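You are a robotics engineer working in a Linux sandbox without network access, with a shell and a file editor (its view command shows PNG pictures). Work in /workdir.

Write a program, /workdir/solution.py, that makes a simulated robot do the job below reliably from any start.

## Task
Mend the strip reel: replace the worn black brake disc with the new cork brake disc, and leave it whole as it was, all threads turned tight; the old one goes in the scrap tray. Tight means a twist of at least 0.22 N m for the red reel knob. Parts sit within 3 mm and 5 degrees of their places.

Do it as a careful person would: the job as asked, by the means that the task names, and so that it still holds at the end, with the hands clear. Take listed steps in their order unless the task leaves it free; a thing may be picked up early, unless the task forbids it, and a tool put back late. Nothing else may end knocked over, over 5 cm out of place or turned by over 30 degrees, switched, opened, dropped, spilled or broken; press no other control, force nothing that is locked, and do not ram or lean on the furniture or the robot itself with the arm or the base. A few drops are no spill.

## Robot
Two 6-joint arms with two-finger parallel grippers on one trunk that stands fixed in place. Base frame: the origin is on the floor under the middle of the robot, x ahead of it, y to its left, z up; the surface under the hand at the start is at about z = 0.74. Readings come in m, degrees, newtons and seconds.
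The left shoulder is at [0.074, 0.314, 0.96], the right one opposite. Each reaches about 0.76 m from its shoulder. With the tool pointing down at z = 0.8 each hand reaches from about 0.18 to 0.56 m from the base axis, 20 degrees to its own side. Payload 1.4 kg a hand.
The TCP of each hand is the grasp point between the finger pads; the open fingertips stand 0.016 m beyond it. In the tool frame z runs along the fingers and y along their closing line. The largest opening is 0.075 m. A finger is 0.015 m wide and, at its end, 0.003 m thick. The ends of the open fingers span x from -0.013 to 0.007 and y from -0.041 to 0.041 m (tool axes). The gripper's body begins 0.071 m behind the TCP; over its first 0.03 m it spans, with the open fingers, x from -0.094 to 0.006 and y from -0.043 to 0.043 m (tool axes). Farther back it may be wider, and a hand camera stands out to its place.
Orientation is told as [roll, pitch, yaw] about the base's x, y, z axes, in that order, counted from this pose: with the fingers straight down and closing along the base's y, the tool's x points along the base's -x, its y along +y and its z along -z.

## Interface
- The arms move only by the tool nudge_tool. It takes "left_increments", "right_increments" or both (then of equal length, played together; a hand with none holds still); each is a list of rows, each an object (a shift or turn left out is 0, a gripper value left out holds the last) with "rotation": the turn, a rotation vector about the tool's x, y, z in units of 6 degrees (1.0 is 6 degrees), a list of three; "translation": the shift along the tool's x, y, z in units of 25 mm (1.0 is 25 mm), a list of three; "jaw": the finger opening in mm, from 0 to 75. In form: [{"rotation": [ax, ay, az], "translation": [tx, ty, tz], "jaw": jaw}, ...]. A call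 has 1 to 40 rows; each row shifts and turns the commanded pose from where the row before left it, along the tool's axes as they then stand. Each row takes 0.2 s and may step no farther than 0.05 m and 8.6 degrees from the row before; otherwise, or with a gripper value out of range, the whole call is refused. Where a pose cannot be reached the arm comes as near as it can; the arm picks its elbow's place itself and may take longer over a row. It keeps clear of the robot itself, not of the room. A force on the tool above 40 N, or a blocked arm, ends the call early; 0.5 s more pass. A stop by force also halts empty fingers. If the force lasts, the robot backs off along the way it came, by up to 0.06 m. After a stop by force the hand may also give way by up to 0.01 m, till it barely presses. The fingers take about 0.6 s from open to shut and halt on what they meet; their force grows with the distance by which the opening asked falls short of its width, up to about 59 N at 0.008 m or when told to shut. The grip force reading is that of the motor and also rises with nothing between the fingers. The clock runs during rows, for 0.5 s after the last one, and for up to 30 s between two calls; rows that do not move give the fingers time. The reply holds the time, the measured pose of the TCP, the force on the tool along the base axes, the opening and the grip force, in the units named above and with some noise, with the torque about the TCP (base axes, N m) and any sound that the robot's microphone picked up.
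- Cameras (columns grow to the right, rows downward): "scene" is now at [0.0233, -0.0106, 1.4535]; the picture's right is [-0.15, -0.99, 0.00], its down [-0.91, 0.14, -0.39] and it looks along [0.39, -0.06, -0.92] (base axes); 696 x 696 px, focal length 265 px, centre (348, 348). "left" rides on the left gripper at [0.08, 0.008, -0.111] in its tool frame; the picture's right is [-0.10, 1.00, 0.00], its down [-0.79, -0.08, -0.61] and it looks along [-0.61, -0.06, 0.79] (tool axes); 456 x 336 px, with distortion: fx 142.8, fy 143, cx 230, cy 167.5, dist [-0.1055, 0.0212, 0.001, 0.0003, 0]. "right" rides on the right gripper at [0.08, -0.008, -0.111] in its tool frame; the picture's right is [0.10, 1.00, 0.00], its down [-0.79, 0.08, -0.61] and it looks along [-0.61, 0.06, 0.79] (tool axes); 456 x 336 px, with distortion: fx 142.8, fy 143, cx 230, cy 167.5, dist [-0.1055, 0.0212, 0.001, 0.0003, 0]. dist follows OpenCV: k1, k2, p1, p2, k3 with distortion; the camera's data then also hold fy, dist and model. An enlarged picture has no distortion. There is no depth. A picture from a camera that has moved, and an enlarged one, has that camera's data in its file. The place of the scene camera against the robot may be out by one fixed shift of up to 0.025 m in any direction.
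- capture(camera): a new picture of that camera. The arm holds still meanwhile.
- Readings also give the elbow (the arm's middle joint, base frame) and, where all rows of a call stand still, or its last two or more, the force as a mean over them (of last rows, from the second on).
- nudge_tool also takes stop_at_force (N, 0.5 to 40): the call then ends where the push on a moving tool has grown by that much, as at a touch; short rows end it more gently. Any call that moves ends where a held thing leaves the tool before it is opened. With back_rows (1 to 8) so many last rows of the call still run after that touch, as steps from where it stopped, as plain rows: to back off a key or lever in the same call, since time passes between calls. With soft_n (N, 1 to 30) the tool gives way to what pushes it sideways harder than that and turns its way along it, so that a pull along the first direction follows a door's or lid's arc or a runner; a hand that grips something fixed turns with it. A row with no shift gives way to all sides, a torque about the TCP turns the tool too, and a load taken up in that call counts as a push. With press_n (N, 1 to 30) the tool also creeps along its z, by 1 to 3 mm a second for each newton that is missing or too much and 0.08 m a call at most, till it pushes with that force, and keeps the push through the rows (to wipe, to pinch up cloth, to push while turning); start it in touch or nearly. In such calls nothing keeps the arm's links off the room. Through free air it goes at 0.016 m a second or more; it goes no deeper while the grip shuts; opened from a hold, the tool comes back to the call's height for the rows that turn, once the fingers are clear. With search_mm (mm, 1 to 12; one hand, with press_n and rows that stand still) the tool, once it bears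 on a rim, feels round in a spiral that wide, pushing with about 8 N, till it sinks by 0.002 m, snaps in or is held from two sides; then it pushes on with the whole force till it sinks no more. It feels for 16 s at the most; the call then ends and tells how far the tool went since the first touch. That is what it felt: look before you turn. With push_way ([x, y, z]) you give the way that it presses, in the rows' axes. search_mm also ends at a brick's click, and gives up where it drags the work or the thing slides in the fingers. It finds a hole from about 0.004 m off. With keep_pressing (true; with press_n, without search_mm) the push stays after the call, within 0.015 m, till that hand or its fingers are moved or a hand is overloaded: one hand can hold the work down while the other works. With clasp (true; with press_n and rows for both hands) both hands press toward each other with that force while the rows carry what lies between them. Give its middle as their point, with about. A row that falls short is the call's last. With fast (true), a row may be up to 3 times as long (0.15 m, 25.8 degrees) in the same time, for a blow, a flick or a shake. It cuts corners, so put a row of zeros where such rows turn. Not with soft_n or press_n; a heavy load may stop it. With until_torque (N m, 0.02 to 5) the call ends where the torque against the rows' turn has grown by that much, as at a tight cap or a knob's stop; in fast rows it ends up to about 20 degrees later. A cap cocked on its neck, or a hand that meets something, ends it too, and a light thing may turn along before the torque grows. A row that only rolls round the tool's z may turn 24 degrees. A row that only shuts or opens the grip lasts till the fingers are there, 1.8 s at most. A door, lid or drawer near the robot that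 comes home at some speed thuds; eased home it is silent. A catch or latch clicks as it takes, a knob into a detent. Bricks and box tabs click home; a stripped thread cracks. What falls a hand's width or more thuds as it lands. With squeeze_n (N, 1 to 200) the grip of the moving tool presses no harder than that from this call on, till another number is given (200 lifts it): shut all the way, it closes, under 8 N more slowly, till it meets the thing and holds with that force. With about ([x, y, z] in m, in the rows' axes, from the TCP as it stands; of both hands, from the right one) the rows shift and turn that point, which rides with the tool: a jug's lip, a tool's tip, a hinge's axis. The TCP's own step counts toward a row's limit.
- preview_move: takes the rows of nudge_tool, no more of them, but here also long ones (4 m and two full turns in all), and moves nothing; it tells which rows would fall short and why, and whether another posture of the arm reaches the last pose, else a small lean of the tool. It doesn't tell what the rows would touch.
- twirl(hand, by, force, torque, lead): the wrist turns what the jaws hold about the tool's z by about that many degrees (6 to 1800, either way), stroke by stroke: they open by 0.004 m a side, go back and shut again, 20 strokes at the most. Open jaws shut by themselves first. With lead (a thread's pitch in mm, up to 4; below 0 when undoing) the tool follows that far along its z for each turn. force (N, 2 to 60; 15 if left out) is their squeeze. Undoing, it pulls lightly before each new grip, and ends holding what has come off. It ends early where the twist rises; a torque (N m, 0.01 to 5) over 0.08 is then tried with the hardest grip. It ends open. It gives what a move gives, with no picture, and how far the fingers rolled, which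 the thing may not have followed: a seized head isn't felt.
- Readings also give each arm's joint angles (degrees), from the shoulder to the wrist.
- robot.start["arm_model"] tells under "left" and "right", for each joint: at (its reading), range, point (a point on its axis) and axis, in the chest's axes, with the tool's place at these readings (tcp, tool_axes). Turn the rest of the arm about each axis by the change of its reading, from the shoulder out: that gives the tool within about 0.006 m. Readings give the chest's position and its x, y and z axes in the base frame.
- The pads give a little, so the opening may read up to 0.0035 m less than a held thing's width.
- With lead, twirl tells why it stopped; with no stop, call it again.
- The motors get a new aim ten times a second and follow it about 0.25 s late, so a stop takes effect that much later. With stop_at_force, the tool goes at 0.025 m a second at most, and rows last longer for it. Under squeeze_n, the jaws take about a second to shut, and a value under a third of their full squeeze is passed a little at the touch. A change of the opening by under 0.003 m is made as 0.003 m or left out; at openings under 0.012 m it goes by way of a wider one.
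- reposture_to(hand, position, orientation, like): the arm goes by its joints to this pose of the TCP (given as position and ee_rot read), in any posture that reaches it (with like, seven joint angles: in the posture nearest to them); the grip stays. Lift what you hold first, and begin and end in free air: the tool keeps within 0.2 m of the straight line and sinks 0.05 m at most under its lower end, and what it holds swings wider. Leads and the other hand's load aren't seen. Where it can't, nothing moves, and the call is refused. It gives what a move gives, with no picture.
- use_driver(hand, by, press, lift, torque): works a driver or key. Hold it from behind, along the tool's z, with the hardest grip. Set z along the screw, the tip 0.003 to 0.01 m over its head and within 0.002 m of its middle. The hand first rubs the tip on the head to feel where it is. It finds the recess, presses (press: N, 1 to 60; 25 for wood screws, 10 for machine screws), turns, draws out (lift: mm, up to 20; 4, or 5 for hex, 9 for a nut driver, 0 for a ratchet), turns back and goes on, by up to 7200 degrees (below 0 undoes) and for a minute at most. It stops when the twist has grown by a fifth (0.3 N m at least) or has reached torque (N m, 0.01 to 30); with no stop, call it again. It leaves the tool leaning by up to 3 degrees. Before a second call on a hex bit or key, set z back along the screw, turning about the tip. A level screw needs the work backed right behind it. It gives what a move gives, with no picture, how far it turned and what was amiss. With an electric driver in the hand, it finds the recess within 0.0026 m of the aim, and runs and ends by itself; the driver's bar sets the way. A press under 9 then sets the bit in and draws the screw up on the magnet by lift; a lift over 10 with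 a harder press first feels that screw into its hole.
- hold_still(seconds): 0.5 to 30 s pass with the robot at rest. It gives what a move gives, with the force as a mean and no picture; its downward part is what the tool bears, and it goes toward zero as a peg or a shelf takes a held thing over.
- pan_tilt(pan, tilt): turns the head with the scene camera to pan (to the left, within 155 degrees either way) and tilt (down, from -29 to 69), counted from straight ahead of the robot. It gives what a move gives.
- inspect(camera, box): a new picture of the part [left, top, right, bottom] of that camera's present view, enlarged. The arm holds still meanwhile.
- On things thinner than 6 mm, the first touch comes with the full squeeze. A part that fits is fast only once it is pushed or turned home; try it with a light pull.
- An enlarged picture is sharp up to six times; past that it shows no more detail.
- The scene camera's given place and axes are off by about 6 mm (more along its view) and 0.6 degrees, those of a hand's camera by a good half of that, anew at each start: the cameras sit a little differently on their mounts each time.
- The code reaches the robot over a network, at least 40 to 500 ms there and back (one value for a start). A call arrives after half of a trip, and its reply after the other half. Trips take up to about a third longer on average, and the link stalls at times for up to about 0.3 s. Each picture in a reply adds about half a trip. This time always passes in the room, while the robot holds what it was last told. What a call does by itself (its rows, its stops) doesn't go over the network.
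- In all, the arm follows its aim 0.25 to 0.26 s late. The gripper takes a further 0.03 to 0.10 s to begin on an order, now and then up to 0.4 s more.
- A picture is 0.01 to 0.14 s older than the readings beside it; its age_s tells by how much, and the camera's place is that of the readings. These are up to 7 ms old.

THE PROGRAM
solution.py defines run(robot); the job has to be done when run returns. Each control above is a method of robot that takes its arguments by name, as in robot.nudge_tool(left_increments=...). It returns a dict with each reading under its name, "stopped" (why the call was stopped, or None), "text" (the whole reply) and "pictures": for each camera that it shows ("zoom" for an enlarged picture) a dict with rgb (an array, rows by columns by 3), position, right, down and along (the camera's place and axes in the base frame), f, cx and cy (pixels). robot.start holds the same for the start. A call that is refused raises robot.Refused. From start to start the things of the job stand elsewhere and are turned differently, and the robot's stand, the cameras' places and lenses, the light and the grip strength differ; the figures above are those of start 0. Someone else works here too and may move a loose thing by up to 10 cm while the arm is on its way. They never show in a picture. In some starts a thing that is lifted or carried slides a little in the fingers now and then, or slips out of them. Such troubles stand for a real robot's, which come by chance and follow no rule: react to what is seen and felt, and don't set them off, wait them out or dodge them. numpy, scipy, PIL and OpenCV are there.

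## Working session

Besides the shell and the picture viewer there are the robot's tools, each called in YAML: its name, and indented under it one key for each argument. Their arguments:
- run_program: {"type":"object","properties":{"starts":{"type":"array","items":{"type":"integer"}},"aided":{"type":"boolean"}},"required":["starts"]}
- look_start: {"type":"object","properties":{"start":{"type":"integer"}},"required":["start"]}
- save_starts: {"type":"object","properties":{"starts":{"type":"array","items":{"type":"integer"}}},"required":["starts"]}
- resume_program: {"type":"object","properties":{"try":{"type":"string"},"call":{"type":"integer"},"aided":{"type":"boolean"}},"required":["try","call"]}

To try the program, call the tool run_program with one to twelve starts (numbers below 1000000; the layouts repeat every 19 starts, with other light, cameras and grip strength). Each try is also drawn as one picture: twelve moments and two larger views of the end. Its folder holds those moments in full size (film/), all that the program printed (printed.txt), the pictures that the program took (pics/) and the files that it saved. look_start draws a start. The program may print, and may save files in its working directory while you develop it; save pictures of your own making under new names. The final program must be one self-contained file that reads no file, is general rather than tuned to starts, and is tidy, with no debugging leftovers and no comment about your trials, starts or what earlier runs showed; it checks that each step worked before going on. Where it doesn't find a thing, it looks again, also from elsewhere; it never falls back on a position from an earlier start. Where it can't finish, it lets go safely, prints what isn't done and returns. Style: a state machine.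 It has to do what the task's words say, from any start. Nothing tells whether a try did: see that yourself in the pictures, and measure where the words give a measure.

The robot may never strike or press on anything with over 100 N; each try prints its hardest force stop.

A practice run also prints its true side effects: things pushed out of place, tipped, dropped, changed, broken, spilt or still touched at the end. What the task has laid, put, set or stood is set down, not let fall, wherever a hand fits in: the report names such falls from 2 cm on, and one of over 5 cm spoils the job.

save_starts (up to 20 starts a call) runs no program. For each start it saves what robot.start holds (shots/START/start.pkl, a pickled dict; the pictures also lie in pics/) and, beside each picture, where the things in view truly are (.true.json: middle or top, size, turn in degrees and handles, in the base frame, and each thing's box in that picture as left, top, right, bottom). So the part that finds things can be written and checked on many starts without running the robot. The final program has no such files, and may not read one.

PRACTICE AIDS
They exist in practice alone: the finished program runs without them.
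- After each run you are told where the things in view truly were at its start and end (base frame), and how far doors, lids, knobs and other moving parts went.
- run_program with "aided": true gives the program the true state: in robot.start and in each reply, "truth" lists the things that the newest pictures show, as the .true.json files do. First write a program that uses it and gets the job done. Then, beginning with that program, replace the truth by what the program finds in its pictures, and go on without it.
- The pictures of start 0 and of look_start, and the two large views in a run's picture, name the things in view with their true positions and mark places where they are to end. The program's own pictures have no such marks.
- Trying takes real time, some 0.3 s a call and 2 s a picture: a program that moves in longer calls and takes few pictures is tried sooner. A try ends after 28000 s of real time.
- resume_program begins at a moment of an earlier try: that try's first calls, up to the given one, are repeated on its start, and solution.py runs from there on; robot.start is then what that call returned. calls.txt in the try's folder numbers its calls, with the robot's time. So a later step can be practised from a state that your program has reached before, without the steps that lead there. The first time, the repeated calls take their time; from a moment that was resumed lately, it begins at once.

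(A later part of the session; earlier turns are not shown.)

```bash
cd /workdir/dev; cat vis.py
```

```text
import cv2
import numpy as np
from scipy.ndimage import gaussian_filter1d
from scipy.spatial.transform import Rotation

MM = 1e-3
UP = np.array([0.0, 0.0, 1.0])
DOWN = np.diag([-1.0, 1.0, -1.0])


def unit(v):
    return v / np.linalg.norm(v, axis=-1, keepdims=True)


def rot(vector):
    return Rotation.from_rotvec(vector).as_matrix()


def spin(degrees):
    return rot(UP * np.radians(degrees))


def swing(a, b):
    """The smallest rotation that takes direction a to direction b."""
    axis = np.cross(a, b)
    sine = np.linalg.norm(axis)
    return np.eye(3) if sine < 1e-9 else rot(axis / sine * np.arctan2(sine, a @ b))


def angle(a, b):
    return np.degrees(np.arctan2(np.linalg.norm(np.cross(a, b)), a @ b))


class Pose:
    def __init__(self, p, R=None):
        self.p = np.array(p, float)
        self.R = np.eye(3) if R is None else np.array(R, float)

    def __matmul__(self, other):
        return Pose(self.p + self.R @ other.p, self.R @ other.R)

    def inv(self):
        return Pose(-self.R.T @ self.p, self.R.T)

    def apply(self, points):
        return np.asarray(points) @ self.R.T + self.p

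    def shifted(self, by):
        return Pose(self.p + by, self.R)

    @property
    def axis(self):
        return self.R[:, 2]


class View:
    """An undistorted picture with its camera."""

    def __init__(self, picture, gains=1.0):
        self.rgb = (picture["rgb"] * gains).astype(np.float32)
        axes = np.array([picture["right"], picture["down"], picture["along"]]).T
        self.camera = Pose(picture["position"], Rotation.from_matrix(axes).as_matrix())
        self.f = picture["f"]
        self.centre = np.array([picture["cx"], picture["cy"]]) - 0.5
        self.free = np.ones(self.rgb.shape[:2], np.uint8)
        self.maps = {}

    def project(self, points):
        q = (points - self.camera.p) @ self.camera.R
        return q[..., :2] / np.maximum(q[..., 2:], 1e-3) * self.f + self.centre

    def rays(self, uv):
        q = (np.asarray(uv, float) - self.centre) / self.f
        return np.concatenate([q, np.ones_like(q[..., :1])], -1) @ self.camera.R.T

    def on_plane(self, uv, z):
        rays = self.rays(uv)
        return self.camera.p + rays * (z - self.camera.p[2]) / rays[..., 2:]

    def scale(self, point):
        """Pixels to a metre at this point."""
        return self.f / max((point - self.camera.p) @ self.camera.axis, 0.02)

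    def shows(self, uv, margin=3):
        h, w = self.free.shape
        ij = np.rint(uv).astype(int)
        inside = (ij >= margin).all(-1) & (ij[..., 0] < w - margin) & (ij[..., 1] < h - margin)
        return inside & (self.free[np.clip(ij[..., 1], 0, h - 1), np.clip(ij[..., 0], 0, w - 1)] > 0)

    def map(self, name):
        """A colour measure that is high on one kind of surface, whatever the light."""
        if name not in self.maps:
            r, g, b = cv2.split(cv2.GaussianBlur(self.rgb, (0, 0), 0.7))
            total = r + g + b + 25
            self.maps[name] = {
                "warm": lambda: 4.0 * (r - g) / total,
                "red": lambda: 2.5 * np.maximum((r - g) / total, 0.1),
                "yellow": lambda: 3.0 * (np.minimum(r, g) - b) / total,
                "steel": lambda: 6.0 * np.minimum((r + b - 2 * g) / total, 0.04),
                "dark": lambda: -np.log(np.maximum(r, g) + 12),
                "black": lambda: -0.6 * np.log(np.maximum(r, g) + 12) - 2.5 * (abs(r - g) + np.maximum(g - b, 0)) / total,
                "light": lambda: np.log(r + 12),
            }[name]()
        return self.maps[name]

    def cover(self, points):
        """Mask what lies behind these points."""
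        hull = cv2.convexHull(np.rint(self.project(points)).clip(-1e4, 1e4).astype(np.int32))
        cv2.fillConvexPoly(self.free, hull, 0)

    def from_above(self, centre, span, z, cell):
        """The points of a level square, their colours, and which of them are in sight."""
        steps = np.arange(-span, span + cell / 2, cell)
        grid = np.stack(np.meshgrid(centre[0] + steps, centre[1] + steps, [z], indexing="ij"), -1)[:, :, 0]
        uv = self.project(grid)
        blur = max(0.7, 0.4 * cell * self.scale(np.r_[centre[:2], z]))
        return grid, sample(cv2.GaussianBlur(self.rgb, (0, 0), blur), uv), self.shows(uv, 1)


def white_balance(rgb):
    """Gains that give the bench in this picture its usual colour."""
    r, g, b = cv2.split(cv2.GaussianBlur(rgb, (0, 0), 2).astype(float))
    bench = (g > 1.5 * r) & (b > 0.75 * g) & (b < 1.3 * g) & (g > 45)
    if bench.mean() < 0.01:
        return np.ones(3)
    return np.array([0.5 / np.median(r[bench] / g[bench]), 1.0, 1 / np.median(b[bench] / g[bench])])


def painted(rgb, paint):
    """Which of these colours are of that kind."""
    red, blue = (rgb[..., 0] + 2) / (rgb[..., 1] + 4), (rgb[..., 2] + 4) / (rgb[..., 1] + 4)
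    low, high, palest, bluest = {"bench": (0.25, 0.68, 0.8, 1.22), "floor": (0.0, 0.8, 1.22, 9.0),
                                 "red": (1.9, 99.0, 0.6, 9.0), "yellow": (0.95, 1.6, 0.0, 0.42),
                                 "tan": (1.08, 1.9, 0.3, 0.82), "brass": (0.98, 1.9, 0.0, 0.85),
                                 "grey": (0.76, 1.9, 0.8, 1.4)}[paint]
    return (red > low) & (red < high) & (blue > palest) & (blue < bluest)


def sample(image, uv):
    uv = uv.astype(np.float32)
    flat = uv.reshape(uv.shape[0], -1, 2)
    out = cv2.remap(image, flat[..., 0], flat[..., 1], cv2.INTER_LINEAR, borderMode=cv2.BORDER_REPLICATE)
    return out.reshape(uv.shape[:-1] + image.shape[2:])


class Shape:
    """The edges of an upright part, in mm, with the origin in the middle of its foot; rough is how far they stray."""

    def __init__(self, rough=0.0):
        self.edges, self.solids, self.rough = [], [], rough

    def rim(self, colour, r, z, half=0, hole=False, count=None):
        """A circle: all of it, the half towards the camera (1) or the other half (-1)."""
        def points(eye):
            a = np.linspace(0, 2 * np.pi, count or int(np.clip(3 * r, 40, 160)), endpoint=False)
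            out = np.c_[np.cos(a), np.sin(a), 0 * a]
            out = out[half * (out @ eye - r) >= 0]
            return out * r + UP * z, np.cross(UP, out), -out if hole else out
        self.edges.append((colour, points))
        return self

    def wall(self, colour, r, z0, z1):
        def points(eye):
            far = np.hypot(*eye[:2])
            a = np.arctan2(eye[1], eye[0]) + np.array([-1, 1]) * np.arccos(min(r / far, 1))
            z = np.arange(z0 + 1, z1 - 0.9, 2.0) if far > 1.3 * r else np.zeros(0)
            out = np.repeat(np.c_[np.cos(a), np.sin(a), 0 * a], len(z), 0)
            return out * r + np.outer(np.tile(z, 2), UP), 0 * out + UP, out
        self.edges.append((colour, points))
        return self

    def bar(self, colour, a, b, out, thickness=0.0):
        """A straight edge: its foot where its side faces the camera, else its top."""
        a, b = np.array(a, float), np.array(b, float)
        count = max(2, int(np.linalg.norm(b - a) / 3))
        p = a + np.outer((np.arange(count) + 0.5) / count, b - a)
        self.edges.append((colour, lambda eye: (p + UP * thickness * ((eye - a) @ out < 0), 0 * p + unit(b - a), 0 * p + out)))
        return self

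    def solid(self, r, z0, z1):
        self.solids.append((r, z0, z1))
        return self

    def drum(self, colour, r, z0, z1):
        """The outline of a cylinder."""
        return self.rim(colour, r, z1, -1).rim(colour, r, z0, 1).wall(colour, r, z0, z1).solid(r, z0, z1)

    def hides(self, points, eye):
        hidden = np.zeros(len(points), bool)
        ray = eye - points
        nearest = -(points[:, :2] * ray[:, :2]).sum(1) / (ray[:, :2] ** 2).sum(1)
        for r, z0, z1 in self.solids:
            t0, t1 = (np.maximum((z - points[:, 2]) / ray[:, 2], 0) for z in (z0, z1))
            across = points[:, :2] + np.clip(nearest, t0, t1)[:, None] * ray[:, :2]
            hidden |= (t1 > 0.004) & (np.linalg.norm(across, axis=1) < r - 0.3)
        return hidden

    def outline(self, view, pose):
        """The edge points in sight, with their normals in the picture and their colour measures."""
        eye = pose.inv().apply(view.camera.p) / MM
        found = [make(eye) for _, make in self.edges]
        points, along, out = (np.concatenate(x) for x in zip(*found))
        edge = np.repeat(np.arange(len(found)), [len(x[0]) for x in found])
        uv, ahead, aside = (view.project(pose.apply(p * MM)) for p in (points, points + 0.1 * along, points + 0.1 * out))
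        normal = unit((ahead - uv)[:, ::-1] * [1, -1] + 1e-12)
        normal *= np.sign((normal * (aside - uv)).sum(1))[:, None]
        keep = view.shows(uv) & ~self.hides(points, eye)
        return points[keep] * MM, uv[keep], normal[keep], edge[keep]


def find_edges(view, shape, uv, normal, edge, reach):
    """How far along each normal the expected change of colour lies, and how strong it is."""
    t = np.arange(-np.ceil(reach) - 3, np.ceil(reach) + 3.1, 0.5)
    side = normal[:, ::-1] * [1, -1]
    grid = (uv[:, None, None] + t[:, None, None] * normal[:, None, None]
            + np.array([-1.2, 0, 1.2])[:, None] * side[:, None, None])
    colours = np.array([c for c, _ in shape.edges])[edge]
    profile = np.zeros(grid.shape[:2], np.float32)
    for colour in set(colours):
        profile[colours == colour] = sample(view.map(colour), grid[colours == colour]).mean(2)
    fall = -8 * gaussian_filter1d(profile, 1.6, axis=1, order=1)
    best = np.argmax(np.minimum(fall, 0.6 + 0.1 * fall) * np.exp(-0.5 * (t / reach) ** 2) * (abs(t) <= reach), 1)
    rows = np.arange(len(uv))
    strength = fall[rows, best]
    rgb = sample(view.rgb, grid).mean(2)
    change = np.linalg.norm(gaussian_filter1d(rgb, 1.6, axis=1, order=1), axis=2)
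    peak = np.argmax(change * (abs(t - t[best][:, None]) <= 1.6), 1).clip(1, len(t) - 2)
    a, b, c = (change[rows, peak + k] for k in (-1, 0, 1))
    strength[(b < a) | (b < c)] = 0
    return t[peak] + 0.25 * (a - c) / np.minimum(a - 2 * b + c, -1e-6), strength


def nudged(pose, x):
    return Pose(pose.p + x[:3] * MM, rot(np.radians(x[3:])) @ pose.R)


def refine(view, shape, pose, loose=(30, 30, 30, 5, 5, 0), prior=None, reaches=(3, 2, 1.2, 0.8, 0.6)):
    """Fit a shape to the picture's edges; loose tells how far (mm, degrees) it may be from the prior."""
    prior = prior or pose
    stiff = 1 / np.maximum(loose, 1e-3)
    x = np.r_[(pose.p - prior.p) / MM, np.degrees(Rotation.from_matrix(pose.R @ prior.R.T).as_rotvec())]
    share = 0.0
    rough = shape.rough * MM * view.scale(pose.p)
    for reach in reaches:
        pose = nudged(prior, x)
        points, uv, normal, edge = shape.outline(view, pose)
        if len(points) < 12:
            return pose, 0.0
        reach = max(2.0, 2 * rough, reach * MM * view.scale(pose.p))
        offset, strength = find_edges(view, shape, uv, normal, edge, reach)
        seen = (normal * uv).sum(1) + offset
        trust = np.clip((strength - 0.06) / 0.15, 0, 1)

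        def misses(y):
            return (normal * view.project(nudged(prior, y).apply(points))).sum(1) - seen

        for width in (0.6, 0.35, 0.22, 0.22):
            miss = misses(x)
            slope = np.stack([(misses(x + 0.01 * e) - miss) / 0.01 for e in np.eye(6)], 1)
            weight = trust / (1 + (miss / max(0.5, 1.5 * rough, width * reach)) ** 2) ** 2
            x = x - np.linalg.solve(slope.T @ (slope * weight[:, None]) + np.diag(stiff ** 2),
                                    slope.T @ (weight * miss) + stiff ** 2 * x)
        share = np.mean((abs(misses(x)) < max(1.3, rough)) & (trust > 0.3))
    return nudged(prior, x), share


def search(view, shape, pose, span, depth, turns=(0,)):
    """The place within span (across) and depth (up or down) at which the shape's outline shows best."""
    pixels = view.scale(pose.p)
    step = max(span / 22, 1.5 / pixels)
    blur = max(1.0, 0.6 * step * pixels)
    across = np.arange(-span, span + step / 2, step)
    sight = unit(view.camera.p - pose.p)
    shifts = np.stack(np.meshgrid(across, across, [0.0]), -1).reshape(-1, 3)
    slopes = {}
    for colour in {c for c, _ in shape.edges}:
        image = cv2.GaussianBlur(view.map(colour), (0, 0), blur)
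        slopes[colour] = np.dstack([cv2.Sobel(image, -1, 1, 0), cv2.Sobel(image, -1, 0, 1)]) * (blur * 2.5 / 8)
    best = (-1.0, pose)
    for turn in turns:
        for lift in np.linspace(-depth, depth, 2 * int(depth / 0.004) + 1):
            start = Pose(pose.p + sight * lift / sight[2], pose.R @ spin(turn))
            points, _, normal, edge = shape.outline(Unbounded(view), start)
            pick = np.linspace(0, len(points) - 1, min(len(points), 110)).astype(int)
            uv = view.project(start.apply(points[pick]) + shifts[:, None])
            colours = np.array([c for c, _ in shape.edges])[edge[pick]]
            match = np.zeros(uv.shape[:2])
            for colour in set(colours):
                own = colours == colour
                slope = sample(slopes[colour], uv[:, own])
                size = np.linalg.norm(slope, axis=2) + 1e-6
                facing = np.maximum(-(slope * normal[pick][own]).sum(2) / size, 0)
                match[:, own] = facing ** 6 * size / (size + 0.25)
            shown = view.shows(uv)
            score = (match * shown).sum(1) / np.maximum(shown.sum(1), 0.6 * len(pick))
            if score.max() > best[0]:
                best = (score.max(), start.shifted(shifts[score.argmax()]))
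    return best[1]


class Unbounded:
    """A view's camera without the picture's borders."""

    def __init__(self, view):
        self.camera, self.project = view.camera, view.project

    def shows(self, uv):
        return np.ones(uv.shape[:-1], bool)
```

```bash
cd /workdir/dev; cat core.py
```

```text
from vis import *
#---

TABLE = 0.74
CRUISE = 0.888
WIDE = 75.0
TIP = np.array([7.0, 0.0, 13.0])
TIP_THICKNESS = 3.1
FINGER = np.array([(8, -0.5, 15), (8, 4, 15), (-14, -0.5, 17), (8, 8, -6), (8, 34, -50), (8, 34, -75),
                   (8, -0.5, -75), (-62, -0.5, -75)], float)


class Trouble(Exception):
    """A step did not work."""


def upright(p, yaw, lean=0.0):
    """A tool that points down, or outward from there by lean degrees."""
    return Pose(p, spin(yaw) @ rot([0, -np.radians(lean), 0]) @ DOWN)


def heading(R):
    """The yaw of a tool or a part, told by its y axis."""
    return np.degrees(np.arctan2(-R[0, 1], R[1, 1]))


def at_height(pose, z):
    return Pose([*pose.p[:2], z], pose.R)


def apart(a, b):
    """The level distance between points."""
    return np.linalg.norm((a - b)[..., :2], axis=-1)


def wrap(degrees, period=360.0):
    return (degrees + period / 2) % period - period / 2


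def between(a, b):
    """The angle between two orientations."""
    return np.degrees(Rotation.from_matrix(a.T @ b).magnitude())


def blend(a, b, t):
    turn = Rotation.from_matrix(a.R.T @ b.R).as_rotvec()
    return Pose(a.p + t * (b.p - a.p), a.R @ rot(t * turn))


def ring(centre, radius, count=16):
    a = np.linspace(0, 2 * np.pi, count, endpoint=False)
    return centre + radius * np.c_[np.cos(a), np.sin(a), 0 * a]


def camera_of(picture):
    axes = np.array([picture["right"], picture["down"], picture["along"]]).T
    return Pose(picture["position"], Rotation.from_matrix(axes).as_matrix())


class Link:
    """The robot with its newest readings."""

    def __init__(self, robot):
        self.robot, self.readings = robot, dict(robot.start)
        self.gains = {name: white_balance(picture["rgb"]) for name, picture in robot.start["pictures"].items()}

    def __call__(self, control, **arguments):
        try:
            reply = getattr(self.robot, control)(**arguments)
        except self.robot.Refused as refusal:
            raise Trouble(f"{control} was refused: {refusal}") from None
        self.readings.update(reply)
        return reply

    def zoom(self, camera, uv):
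        """An enlarged picture of the part of the camera's view that holds these pixels."""
        size = np.array(self.robot.start["pictures"][camera]["rgb"].shape[1::-1])
        low = np.clip(uv.min(0), 0, size - 24)
        high = np.clip(uv.max(0), low + 24, size)
        box = [int(round(x)) for x in (*low, *high)]
        return View(self("inspect", camera=camera, box=box)["pictures"]["zoom"], self.gains[camera])


class Hand:
    """One arm. Its poses are true ones: what its camera sees corrects what its motors read."""

    SPREAD = np.r_[np.radians([1.0, 1.0, 3.0, 4.0, 2.0, 0.35, 0.35, 1.0, 1.0]),
                   np.array([6, 6, 8, 8, 8, 3, 3, 3, 3]) * MM]

    def __init__(self, link, side):
        self.link, self.side = link, side
        start = link.robot.start
        model = start["arm_model"][side]
        chest = np.array(start["chest position"])
        joints = np.array(model["point"]) + chest
        tool = Pose(model["tcp"] + chest, Rotation.from_matrix(np.array(model["tool_axes"]).T).as_matrix())
        self.base = np.r_[joints[0, :2], joints[1, 2]]
        self.links = [np.linalg.norm(a - b) for a, b in
                      ((joints[1], self.base), (joints[3], joints[1]), (joints[4], joints[3]))]
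        self.crank = tool.inv().apply(joints[6]) * [1, 1, 0]
        self.wrist = np.linalg.norm(joints[4] - tool.apply(self.crank))
        self.limits = np.array(model["range"])
        self.lens = start["pictures"][side]
        self.aim = self.reading()
        self.given_mount = self.aim.inv() @ camera_of(self.lens)
        self.mount = self.given_mount
        self.error = np.zeros(len(self.SPREAD))
        self.sightings = []
        self.ready = False
        self.held = self.grip = None

    def read(self, name):
        return np.array(self.link.readings[f"{self.side}_{name}"], float)

    def reading(self):
        return Pose(self.read("position"), Rotation.from_euler("xyz", self.read("ee_rot"), degrees=True).as_matrix() @ DOWN)

    @property
    def pose(self):
        return self.corrected(self.reading())

    @property
    def goal(self):
        return self.corrected(self.aim)

    @property
    def width(self):
        return float(self.read("width")) / MM

    def bearing(self, point):
        return np.degrees(np.arctan2(*(point - self.base)[1::-1]))

    def effects(self, read):
        """How each of the arm's errors shifts and turns the tool at this pose."""
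        roll = read.apply(self.crank)
        out = unit((roll - self.base) * [1, 1, 0])
        side, none = np.cross(UP, out), np.zeros(3)
        far, high = ((roll - self.base) @ out - 0.42) / 0.2, (roll[2] - 0.85) / 0.2
        turns = [(UP, self.base), (side, self.base), (read.axis, roll), (side, roll), (out, roll),
                 (read.R[:, 0], read.p), (read.R[:, 1], read.p), (side * far, roll), (side * high, roll)]
        shifts = [out, side, UP, *np.eye(3)[:2], out * far, out * high, UP * far, UP * high]
        return np.array([np.r_[np.cross(axis, read.p - point), axis] for axis, point in turns]
                        + [np.r_[shift, none] for shift in shifts]).T

    def corrected(self, read):
        change = self.effects(read) @ self.error
        return Pose(read.p + change[:3], rot(change[3:]) @ read.R)

    def command_for(self, pose):
        read = pose
        for _ in range(4):
            change = self.effects(read) @ self.error
            read = Pose(pose.p - change[:3], rot(-change[3:]) @ pose.R)
        return read

    def learn(self, view, seen, place, doubt):
        """Fit the arm's errors to all sightings of upright things at known places (doubt: mm and degrees)."""
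        self.sightings.append((view.read, self.effects(view.read), view.tool.inv() @ seen, np.array(place),
                               np.r_[np.array(doubt[:3]) * MM, np.radians([doubt[3]] * 2)]))
        for _ in range(3):
            matrix, vector = np.diag(self.SPREAD ** -2), -self.error / self.SPREAD ** 2
            for read, effects, relative, where, sigma in self.sightings:
                change = effects @ self.error
                tool = Pose(read.p + change[:3], rot(change[3:]) @ read.R)
                thing = tool @ relative
                miss = np.r_[thing.p - where, thing.axis[:2]] / sigma
                slope = np.r_[effects[:3] + np.cross(effects[3:].T, thing.p - tool.p).T,
                              np.cross(effects[3:].T, thing.axis).T[:2]] / sigma[:, None]
                weight = 1 / np.sqrt(1 + (miss / 2.5) ** 2)
                matrix += slope.T @ (slope * weight[:, None])
                vector -= slope.T @ (miss * weight)
            self.error = self.error + np.linalg.solve(matrix, vector)
        return self.corrected(view.read) @ view.tool.inv() @ seen

    def slack(self, pose):
        """Degrees left to the nearest end of a joint's range at this pose; negative out of reach."""
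        read = self.command_for(pose)
        arm = read.apply(self.crank) - self.wrist * read.axis - self.base
        out = unit(arm * [1, 1, 0])
        offset, upper, fore = self.links
        r, z = arm @ out - offset, arm[2]
        cosine = (r * r + z * z - upper ** 2 - fore ** 2) / (2 * upper * fore)
        if cosine > 1:
            return -30.0 * cosine
        bend = np.arccos(max(cosine, -1))
        forearm = np.arctan2(z, r) - np.arctan2(upper * np.sin(bend), fore + upper * np.cos(bend))
        pitch = 76.2 + np.degrees(forearm - np.arctan2(read.axis @ out, -read.axis[2]))
        roll = abs(wrap(heading(read.R) - self.bearing(self.base + arm)))
        return min(self.limits[4, 1] - pitch, self.limits[6, 1] - roll, (np.degrees(bend) - 8) / 2,
                   self.limits[3, 1] - 13.8 - np.degrees(bend))

    def rows(self, poses):
        """Rows that take the aim through these read poses."""
        rows, last = [], self.aim
        for pose in poses:
            step = last.inv() @ pose
            rows.append({"translation": (step.p / 0.025).tolist(),
                         "rotation": (Rotation.from_matrix(step.R).as_rotvec(degrees=True) / 6).tolist()})
            last = pose
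        return rows

    def path(self, goals, step, turn=7.0):
        poses, last = [], self.goal
        for goal in goals:
            count = int(max(np.linalg.norm(goal.p - last.p) / step, between(last.R, goal.R) / turn)) + 1
            poses += [self.command_for(blend(last, goal, (i + 1) / count)) for i in range(count)]
            last = goal
        return poses

    def nudge(self, rows, **options):
        return self.link("nudge_tool", **{f"{self.side}_increments": rows}, **options)

    def move(self, *goals, step=0.025, turn=7.0, jaw=None, rest=0, **options):
        """Go through these poses; tells why the move was stopped, if it was."""
        poses = self.path(goals, step, turn)
        poses += poses[-1:] * rest
        for first in range(0, len(poses), 40):
            part = poses[first:first + 40]
            rows = self.rows(part)
            if jaw is not None:
                rows[0]["jaw"] = jaw
            reply = self.nudge(rows, **options)
            short = any(name.startswith(f"{self.side} hand out of reach") for name in reply)
            self.aim = self.reading() if reply["stopped"] or short else part[-1]
            if reply["stopped"]:
                return reply["stopped"]
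            if short and np.linalg.norm(self.aim.p - part[-1].p) > 0.008:
                return "out of reach"
        return None

    def go(self, *goals, **options):
        """A move on which nothing should be met."""
        stopped = self.move(*goals, **options)
        if stopped:
            raise Trouble(f"the {self.side} hand was stopped on its way: {stopped}")

    def settle(self, goal, within=0.001):
        """Bring the free hand right to this pose, against sag and friction."""
        for _ in range(3):
            self.aim = self.reading()
            if np.linalg.norm(self.pose.p - goal.p) < within and between(self.pose.R, goal.R) < 1.0:
                return
            self.go(goal, step=0.015, rest=1)

    def lower(self, goal, force, step=0.003):
        """Go slowly toward this pose; tells whether something was met on the way."""
        return self.move(goal, step=step, stop_at_force=force, rest=1) is not None

    def feel_for_hole(self):
        """Press the held part on what it has met, and feel round till it sinks."""
        self.nudge([{}] * 2, press_n=6, search_mm=6)
        self.aim = self.reading()

    def polar(self, pose):
        """Bearing, radius and height about the shoulder, with the tool's yaw and lean against the arm."""
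        bearing = self.bearing(pose.p)
        lean = swing(-UP, spin(-bearing) @ pose.axis)
        yaw = heading(lean.T @ spin(-bearing) @ pose.R)
        return np.r_[bearing, np.hypot(*(pose.p - self.base)[:2]), pose.p[2], yaw, Rotation.from_matrix(lean).as_rotvec()]

    def within_reach(self, polar):
        """The pose with these polar values, drawn in and set upright as far as the arm needs."""
        turn = spin(polar[0])
        radii = np.arange(polar[1], min(polar[1], 0.3) - 0.001, -0.004)
        for radius, lean in [(radius, 1) for radius in radii] + [(radii[-1], lean) for lean in np.linspace(0.9, 0, 10)]:
            pose = Pose([*(self.base + radius * turn[:, 0])[:2], polar[2]], turn @ rot(lean * polar[4:]) @ spin(polar[3]) @ DOWN)
            if self.slack(pose) > 1:
                break
        return pose

    def travel(self, *goals, jaw=None):
        """Go up to cruising height, and from there round the shoulder to each of these poses."""
        self.aim = self.reading()
        stops = [self.polar(pose) for pose in (self.goal, at_height(self.goal, max(self.goal.p[2], CRUISE)), *goals)]
        poses = []
        for a, b in zip(stops, stops[1:]):
            count = int(np.max(abs(b - a)[:4] / [4, 0.025, 0.02, 6.5])) + 1
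            poses += [self.within_reach(a + (b - a) * (i + 1) / count) for i in range(count)]
        self.go(*poses, step=0.045, turn=8.0, jaw=jaw, rest=1)

    def stow(self):
        """Draw the hand in and aside, out of the head's sight of the bench."""
        side = np.sign(self.base[1])
        home = self.polar(upright(self.base * [1, 1, 0] + [0.16, 0.2 * side, 0.98], 30 * side))
        near = self.polar(self.pose)
        near[1:3], near[4:] = home[1:3], 0
        if np.linalg.norm(self.pose.p - self.within_reach(home).p) > 0.02:
            self.travel(self.within_reach(near), self.within_reach(home))

    def set_jaw(self, opening, **options):
        return self.nudge([{"jaw": float(opening)}, {}], **options)

    def look(self, points):
        """An enlarged picture of these points, with the fingers masked."""
        seen = (self.pose @ self.mount).inv().apply(points)
        seen[:, 2] = np.maximum(seen[:, 2], 0.65 * np.linalg.norm(seen[:, :2], axis=1))
        lens = self.lens
        matrix = np.array([[lens["f"], 0, lens["cx"]], [0, lens.get("fy", lens["f"]), lens["cy"]], [0, 0, 1]])
        uv = cv2.projectPoints(seen, np.zeros(3), np.zeros(3), matrix, np.array(lens.get("dist", np.zeros(5)), float))[0]
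        view = self.link.zoom(self.side, uv.reshape(-1, 2))
        view.read = view.camera @ self.given_mount.inv()
        view.tool = self.corrected(view.read)
        view.camera = view.tool @ self.mount
        for sign in (-1, 1):
            view.cover(view.tool.apply((FINGER + [0, self.width / 2, 0]) * [1, sign, 1] * MM))
        return view

    def find_fingertips(self):
        """Place the camera against the open fingers, seen over the bare bench."""
        half = (self.width + TIP_THICKNESS) / 2
        corners = [(x, y, TIP[2]) for x in (-14, 26) for y in (-half - 13, half + 13)]
        self.mount = self.given_mount
        view = self.look(self.pose.apply(np.array(corners) * MM))
        x, y = np.meshgrid(np.arange(-10, 22, 0.1), np.arange(-11, 11, 0.1), indexing="ij")
        tips = []
        for sign in (-1, 1):
            plane = np.dstack([x, y + sign * half, 0 * x + TIP[2]])
            warmth = sample(view.map("warm"), view.project(view.tool.apply(plane * MM)))
            bench, finger = np.median(warmth[-30:]), np.percentile(warmth[:40], 92)
            covered = warmth > (bench + finger) / 2
            end = np.argmax(covered.sum(1) < 12)
            if finger - bench < 0.25 or end < 30 or covered[end + 15:].mean() > 0.01 or covered[end - 12].sum() > 45:
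                return False
            tips.append([x[end, 0], plane[end - 12:end - 4, :, 1][covered[end - 12:end - 4]].mean(), TIP[2]])
        tips, eye = np.array(tips), self.mount.p / MM
        off = eye + (tips.mean(0) - eye) * 2 * half / (tips[1, 1] - tips[0, 1]) - TIP
        if np.linalg.norm(off) > 14 or abs(tips[1, 0] - tips[0, 0]) > 2.5:
            return False
        self.mount = self.given_mount.shifted(-off * MM)
        return True
```

```bash
cd /workdir/dev; cat shapes.py
```

```text
from core import *
#---

def disc_shape(top, foot, face):
    return (Shape().rim(top, 27, 10.4, -1).rim(foot, 27, 0.8, 1).rim(face, 27, 10.7, 1)
            .rim(face, 6.75, 9.8, hole=True))


def flange_shape():
    return Shape().rim("warm", 70, 2.3, -1).rim("warm", 70, 0.4, 1)


def reel_shape():
    return flange_shape().rim("dark", 15, 23.2, -1).solid(15, 0, 24.5)


def base_shape():
    return Shape().rim("warm", 55, 9, -1).rim("light", 55, 9.5, 1).solid(27, 9, 47)


def keeper_shape():
    shape = Shape().rim("black", 23, 22.8, -1).rim("black", 23, 3.2, 1).solid(23, 0, 22.8)
    for k in range(6):
        turn = spin(60 * k)
        for a, b, out in (((27, 6.6), (67, 6.6), (0, 1)), ((27, -6.6), (67, -6.6), (0, -1)), ((68, -5), (68, 5), (1, 0))):
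            shape.bar("black", turn @ (*a, 0), turn @ (*b, 0), turn @ (*out, 0), 3.2)
    return shape


def spring_shape():
    return Shape().drum("yellow", 11.5, 0.4, 19.6).rim("light", 11.5, 19.6, 1).rim("light", 6.8, 19.6, hole=True)


def knob_shape():
    return Shape(rough=0.9).rim("red", 17.7, 19.5, -1).rim("red", 18.2, 0.5, 1).wall("red", 18.1, 0, 20).solid(18, 0, 20)


def share(mask, shown, kernel, least):
    """Round each cell, the share of the kernel's cells in sight that the mask holds."""
    kernel = kernel.astype(np.float32) / kernel.sum()
    found, total = (cv2.filter2D(m.astype(np.float32), -1, kernel, borderType=cv2.BORDER_CONSTANT)
                    for m in (mask & shown, shown))
    return found / np.maximum(total, least)


def square(half, cell):
    steps = np.arange(-int(half / cell), int(half / cell) + 1) * cell
    return np.stack(np.meshgrid(steps, steps, [0.0], indexing="ij"), -1)[:, :, 0]


class Part:
    """A part of the reel: its looks and measures (given in mm), and where it is now.

    It is gripped round its core, with the fingertips clear above its foot; seat is the height of that foot over
    the bench when the part is on the spindle.
    """

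    def __init__(self, name, shapes, paint, radius, core, height, seat, clear, symmetry=0, shows_tilt=True):
        self.name, self.shapes, self.paint, self.symmetry, self.shows_tilt = name, shapes, paint, symmetry, shows_tilt
        self.radius, self.core, self.height, self.clear = np.array([radius, core, height, clear]) * MM
        self.seat = TABLE + seat * MM
        self.blob, self.face = (self.radius, 0.005) if paint == "brass" else (self.core, self.height)
        self.opening = min(WIDE, 2 * core + 18)
        self.pose = self.place = None
        self.yaw = None

    def hull(self, pose, margin=0.0):
        return pose.apply(np.r_[ring(0 * UP, self.radius + margin), ring(UP * self.height, self.core + margin)])

    def distance(self, points):
        return np.linalg.norm((points - self.pose.p)[..., :2], axis=-1) - self.radius

    def grip(self, lean):
        """Its pose in a tool that takes it with this lean."""
        R = upright(0 * UP, 0, lean).R
        lowest = (np.array([TIP, (-13, 0, 16)]) @ R.T)[:, 2].min()
        pads = R @ (np.clip(0.3 * lean, -6, 2), 0, 10)
        return Pose([-pads[0] * MM, 0, self.clear - lowest * MM], R).inv()

    def fit(self, view, guess, span, depth=0.004, tilt=3.0):
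        """Its pose in this picture, if it lies within span of the guess."""
        turns = np.arange(0, self.symmetry, 5) - self.symmetry / 2 if self.symmetry else (0,)
        loose = (20, 20, 2 * depth / MM, *[tilt * self.shows_tilt] * 2, 5 if self.symmetry else 0)
        for shape in self.shapes:
            pose = search(view, shape, guess, span, depth, turns)
            pose, matched = refine(view, shape, pose, loose, Pose(guess.p, pose.R))
            uv = view.project(pose.apply(ring(UP * self.face, 0.8 * self.blob, 40)))
            colours = sample(view.rgb, uv[:, None])[view.shows(uv), 0]
            if matched > 0.55 and len(colours) >= 8 and painted(colours, self.paint).mean() > 0.35:
                return pose
        return None

    def find(self, view, guess, span, allowed, **options):
        """Its pose, from the patches of its colour and size within span of the guess."""
        cell = max(self.blob / 7, 0.002)
        grid, rgb, shown = view.from_above(guess.p, span + self.radius, guess.p[2] + self.face / 2, cell)
        far = np.linalg.norm(square(self.radius + 0.018, cell), axis=2)
        around = (far > self.radius + 0.006) & (far < self.radius + 0.018)
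        coloured = painted(rgb, self.paint)
        score = share(coloured, shown, far < self.blob, 0.7) - share(coloured, shown, around, 0.5)
        score *= (score > 0.25) * allowed(grid) * (1 + 2 * share(painted(rgb, "bench"), shown, around, 0.5))
        for _ in range(4):
            best = np.unravel_index(score.argmax(), score.shape)
            if score[best] <= 0:
                break
            pose = self.fit(view, Pose([*grid[best][:2], guess.p[2]], guess.R), 0.015, **options)
            if pose:
                return pose
            score[np.linalg.norm(grid - grid[best], axis=2) < self.radius + 0.01] = 0
        return None


class Post:
    """An upright cylinder that the hands keep clear of."""

    def __init__(self, foot, radius, height):
        self.pose, self.radius, self.height = Pose(foot), radius, height

    distance = Part.distance


class Tray:
    name, height, floor, radius = "scrap tray", 0.025, TABLE + 0.004, 0.082
    HALF = np.array([0.065, 0.05])

    def __init__(self):
        self.pose, self.place = None, "bench"

    def hull(self, pose, margin=0.0):
        x, y = self.HALF + margin
        return pose.apply([(i, j, z) for i in (-x, x) for j in (-y, y) for z in (0, self.height)])

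    def distance(self, points, pose=None):
        """How far these points lie outside its rim; negative inside."""
        over = abs((pose or self.pose).inv().apply(points)[..., :2]) - self.HALF
        return np.linalg.norm(np.maximum(over, 0), axis=-1) + np.minimum(over.max(-1), 0)

    def find(self, view, guess, span, allowed, **_):
        """Its pose, as that of a steel-grey oblong with the bench all round it."""
        cell = 0.002 if span < 0.15 else 0.004
        grid, rgb, shown = view.from_above(guess.p, span + self.radius, TABLE + self.height, cell)
        grey, bench = painted(rgb, "grey"), painted(rgb, "bench")
        usable = allowed(grid) & (apart(grid, guess.p) < span)
        best = (0.6, None)
        for yaw in range(0, 180, 4):
            out = self.distance(square(0.1, cell), Pose(0 * UP, spin(yaw)))
            score = (share(~bench, shown, (out < 0) & (out > -0.012), 0.5) - share(grey, shown, (out > 0) & (out < 0.012), 0.4))
            score *= usable & (share(grey, shown, out < 0, 0.4) > 0.6) & (share(bench, shown, (out > 0.005) & (out < 0.03), 0.4) > 0.5)
            if score.max() > best[0]:
                best = (score.max(), Pose([*grid.reshape(-1, 3)[score.argmax(), :2], TABLE], spin(yaw)))
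        return best[1]


class Bench:
    """What the head camera tells of the bench around the things of the job."""

    CELL = 0.005

    def __init__(self, view, hulls):
        self.grid, rgb, shown = view.from_above(np.array([0.4, 0.0]), 0.8, TABLE, self.CELL)
        for hull in hulls:
            view.cover(hull)
        behind = shown & ~view.shows(view.project(self.grid), 1)
        other = cv2.medianBlur((~(painted(rgb, "bench") & shown | behind)).astype(np.uint8), 3)
        tall = cv2.medianBlur((other & ~painted(rgb, "floor") & shown & (self.grid[..., 0] > 0.27)).astype(np.uint8), 7)
        self.maps = {name: cv2.distanceTransform(1 - mask, cv2.DIST_L2, 5) * self.CELL
                     for name, mask in (("other", other), ("tall", tall))}

    def distance(self, kind, points):
        """How far these points lie from what is not bench ("other"), or from what may stand on it ("tall")."""
        cells = np.rint((points - self.grid[0, 0])[..., :2] / self.CELL).astype(int).clip(0, len(self.grid) - 1)
        return self.maps[kind][cells[..., 0], cells[..., 1]]
```

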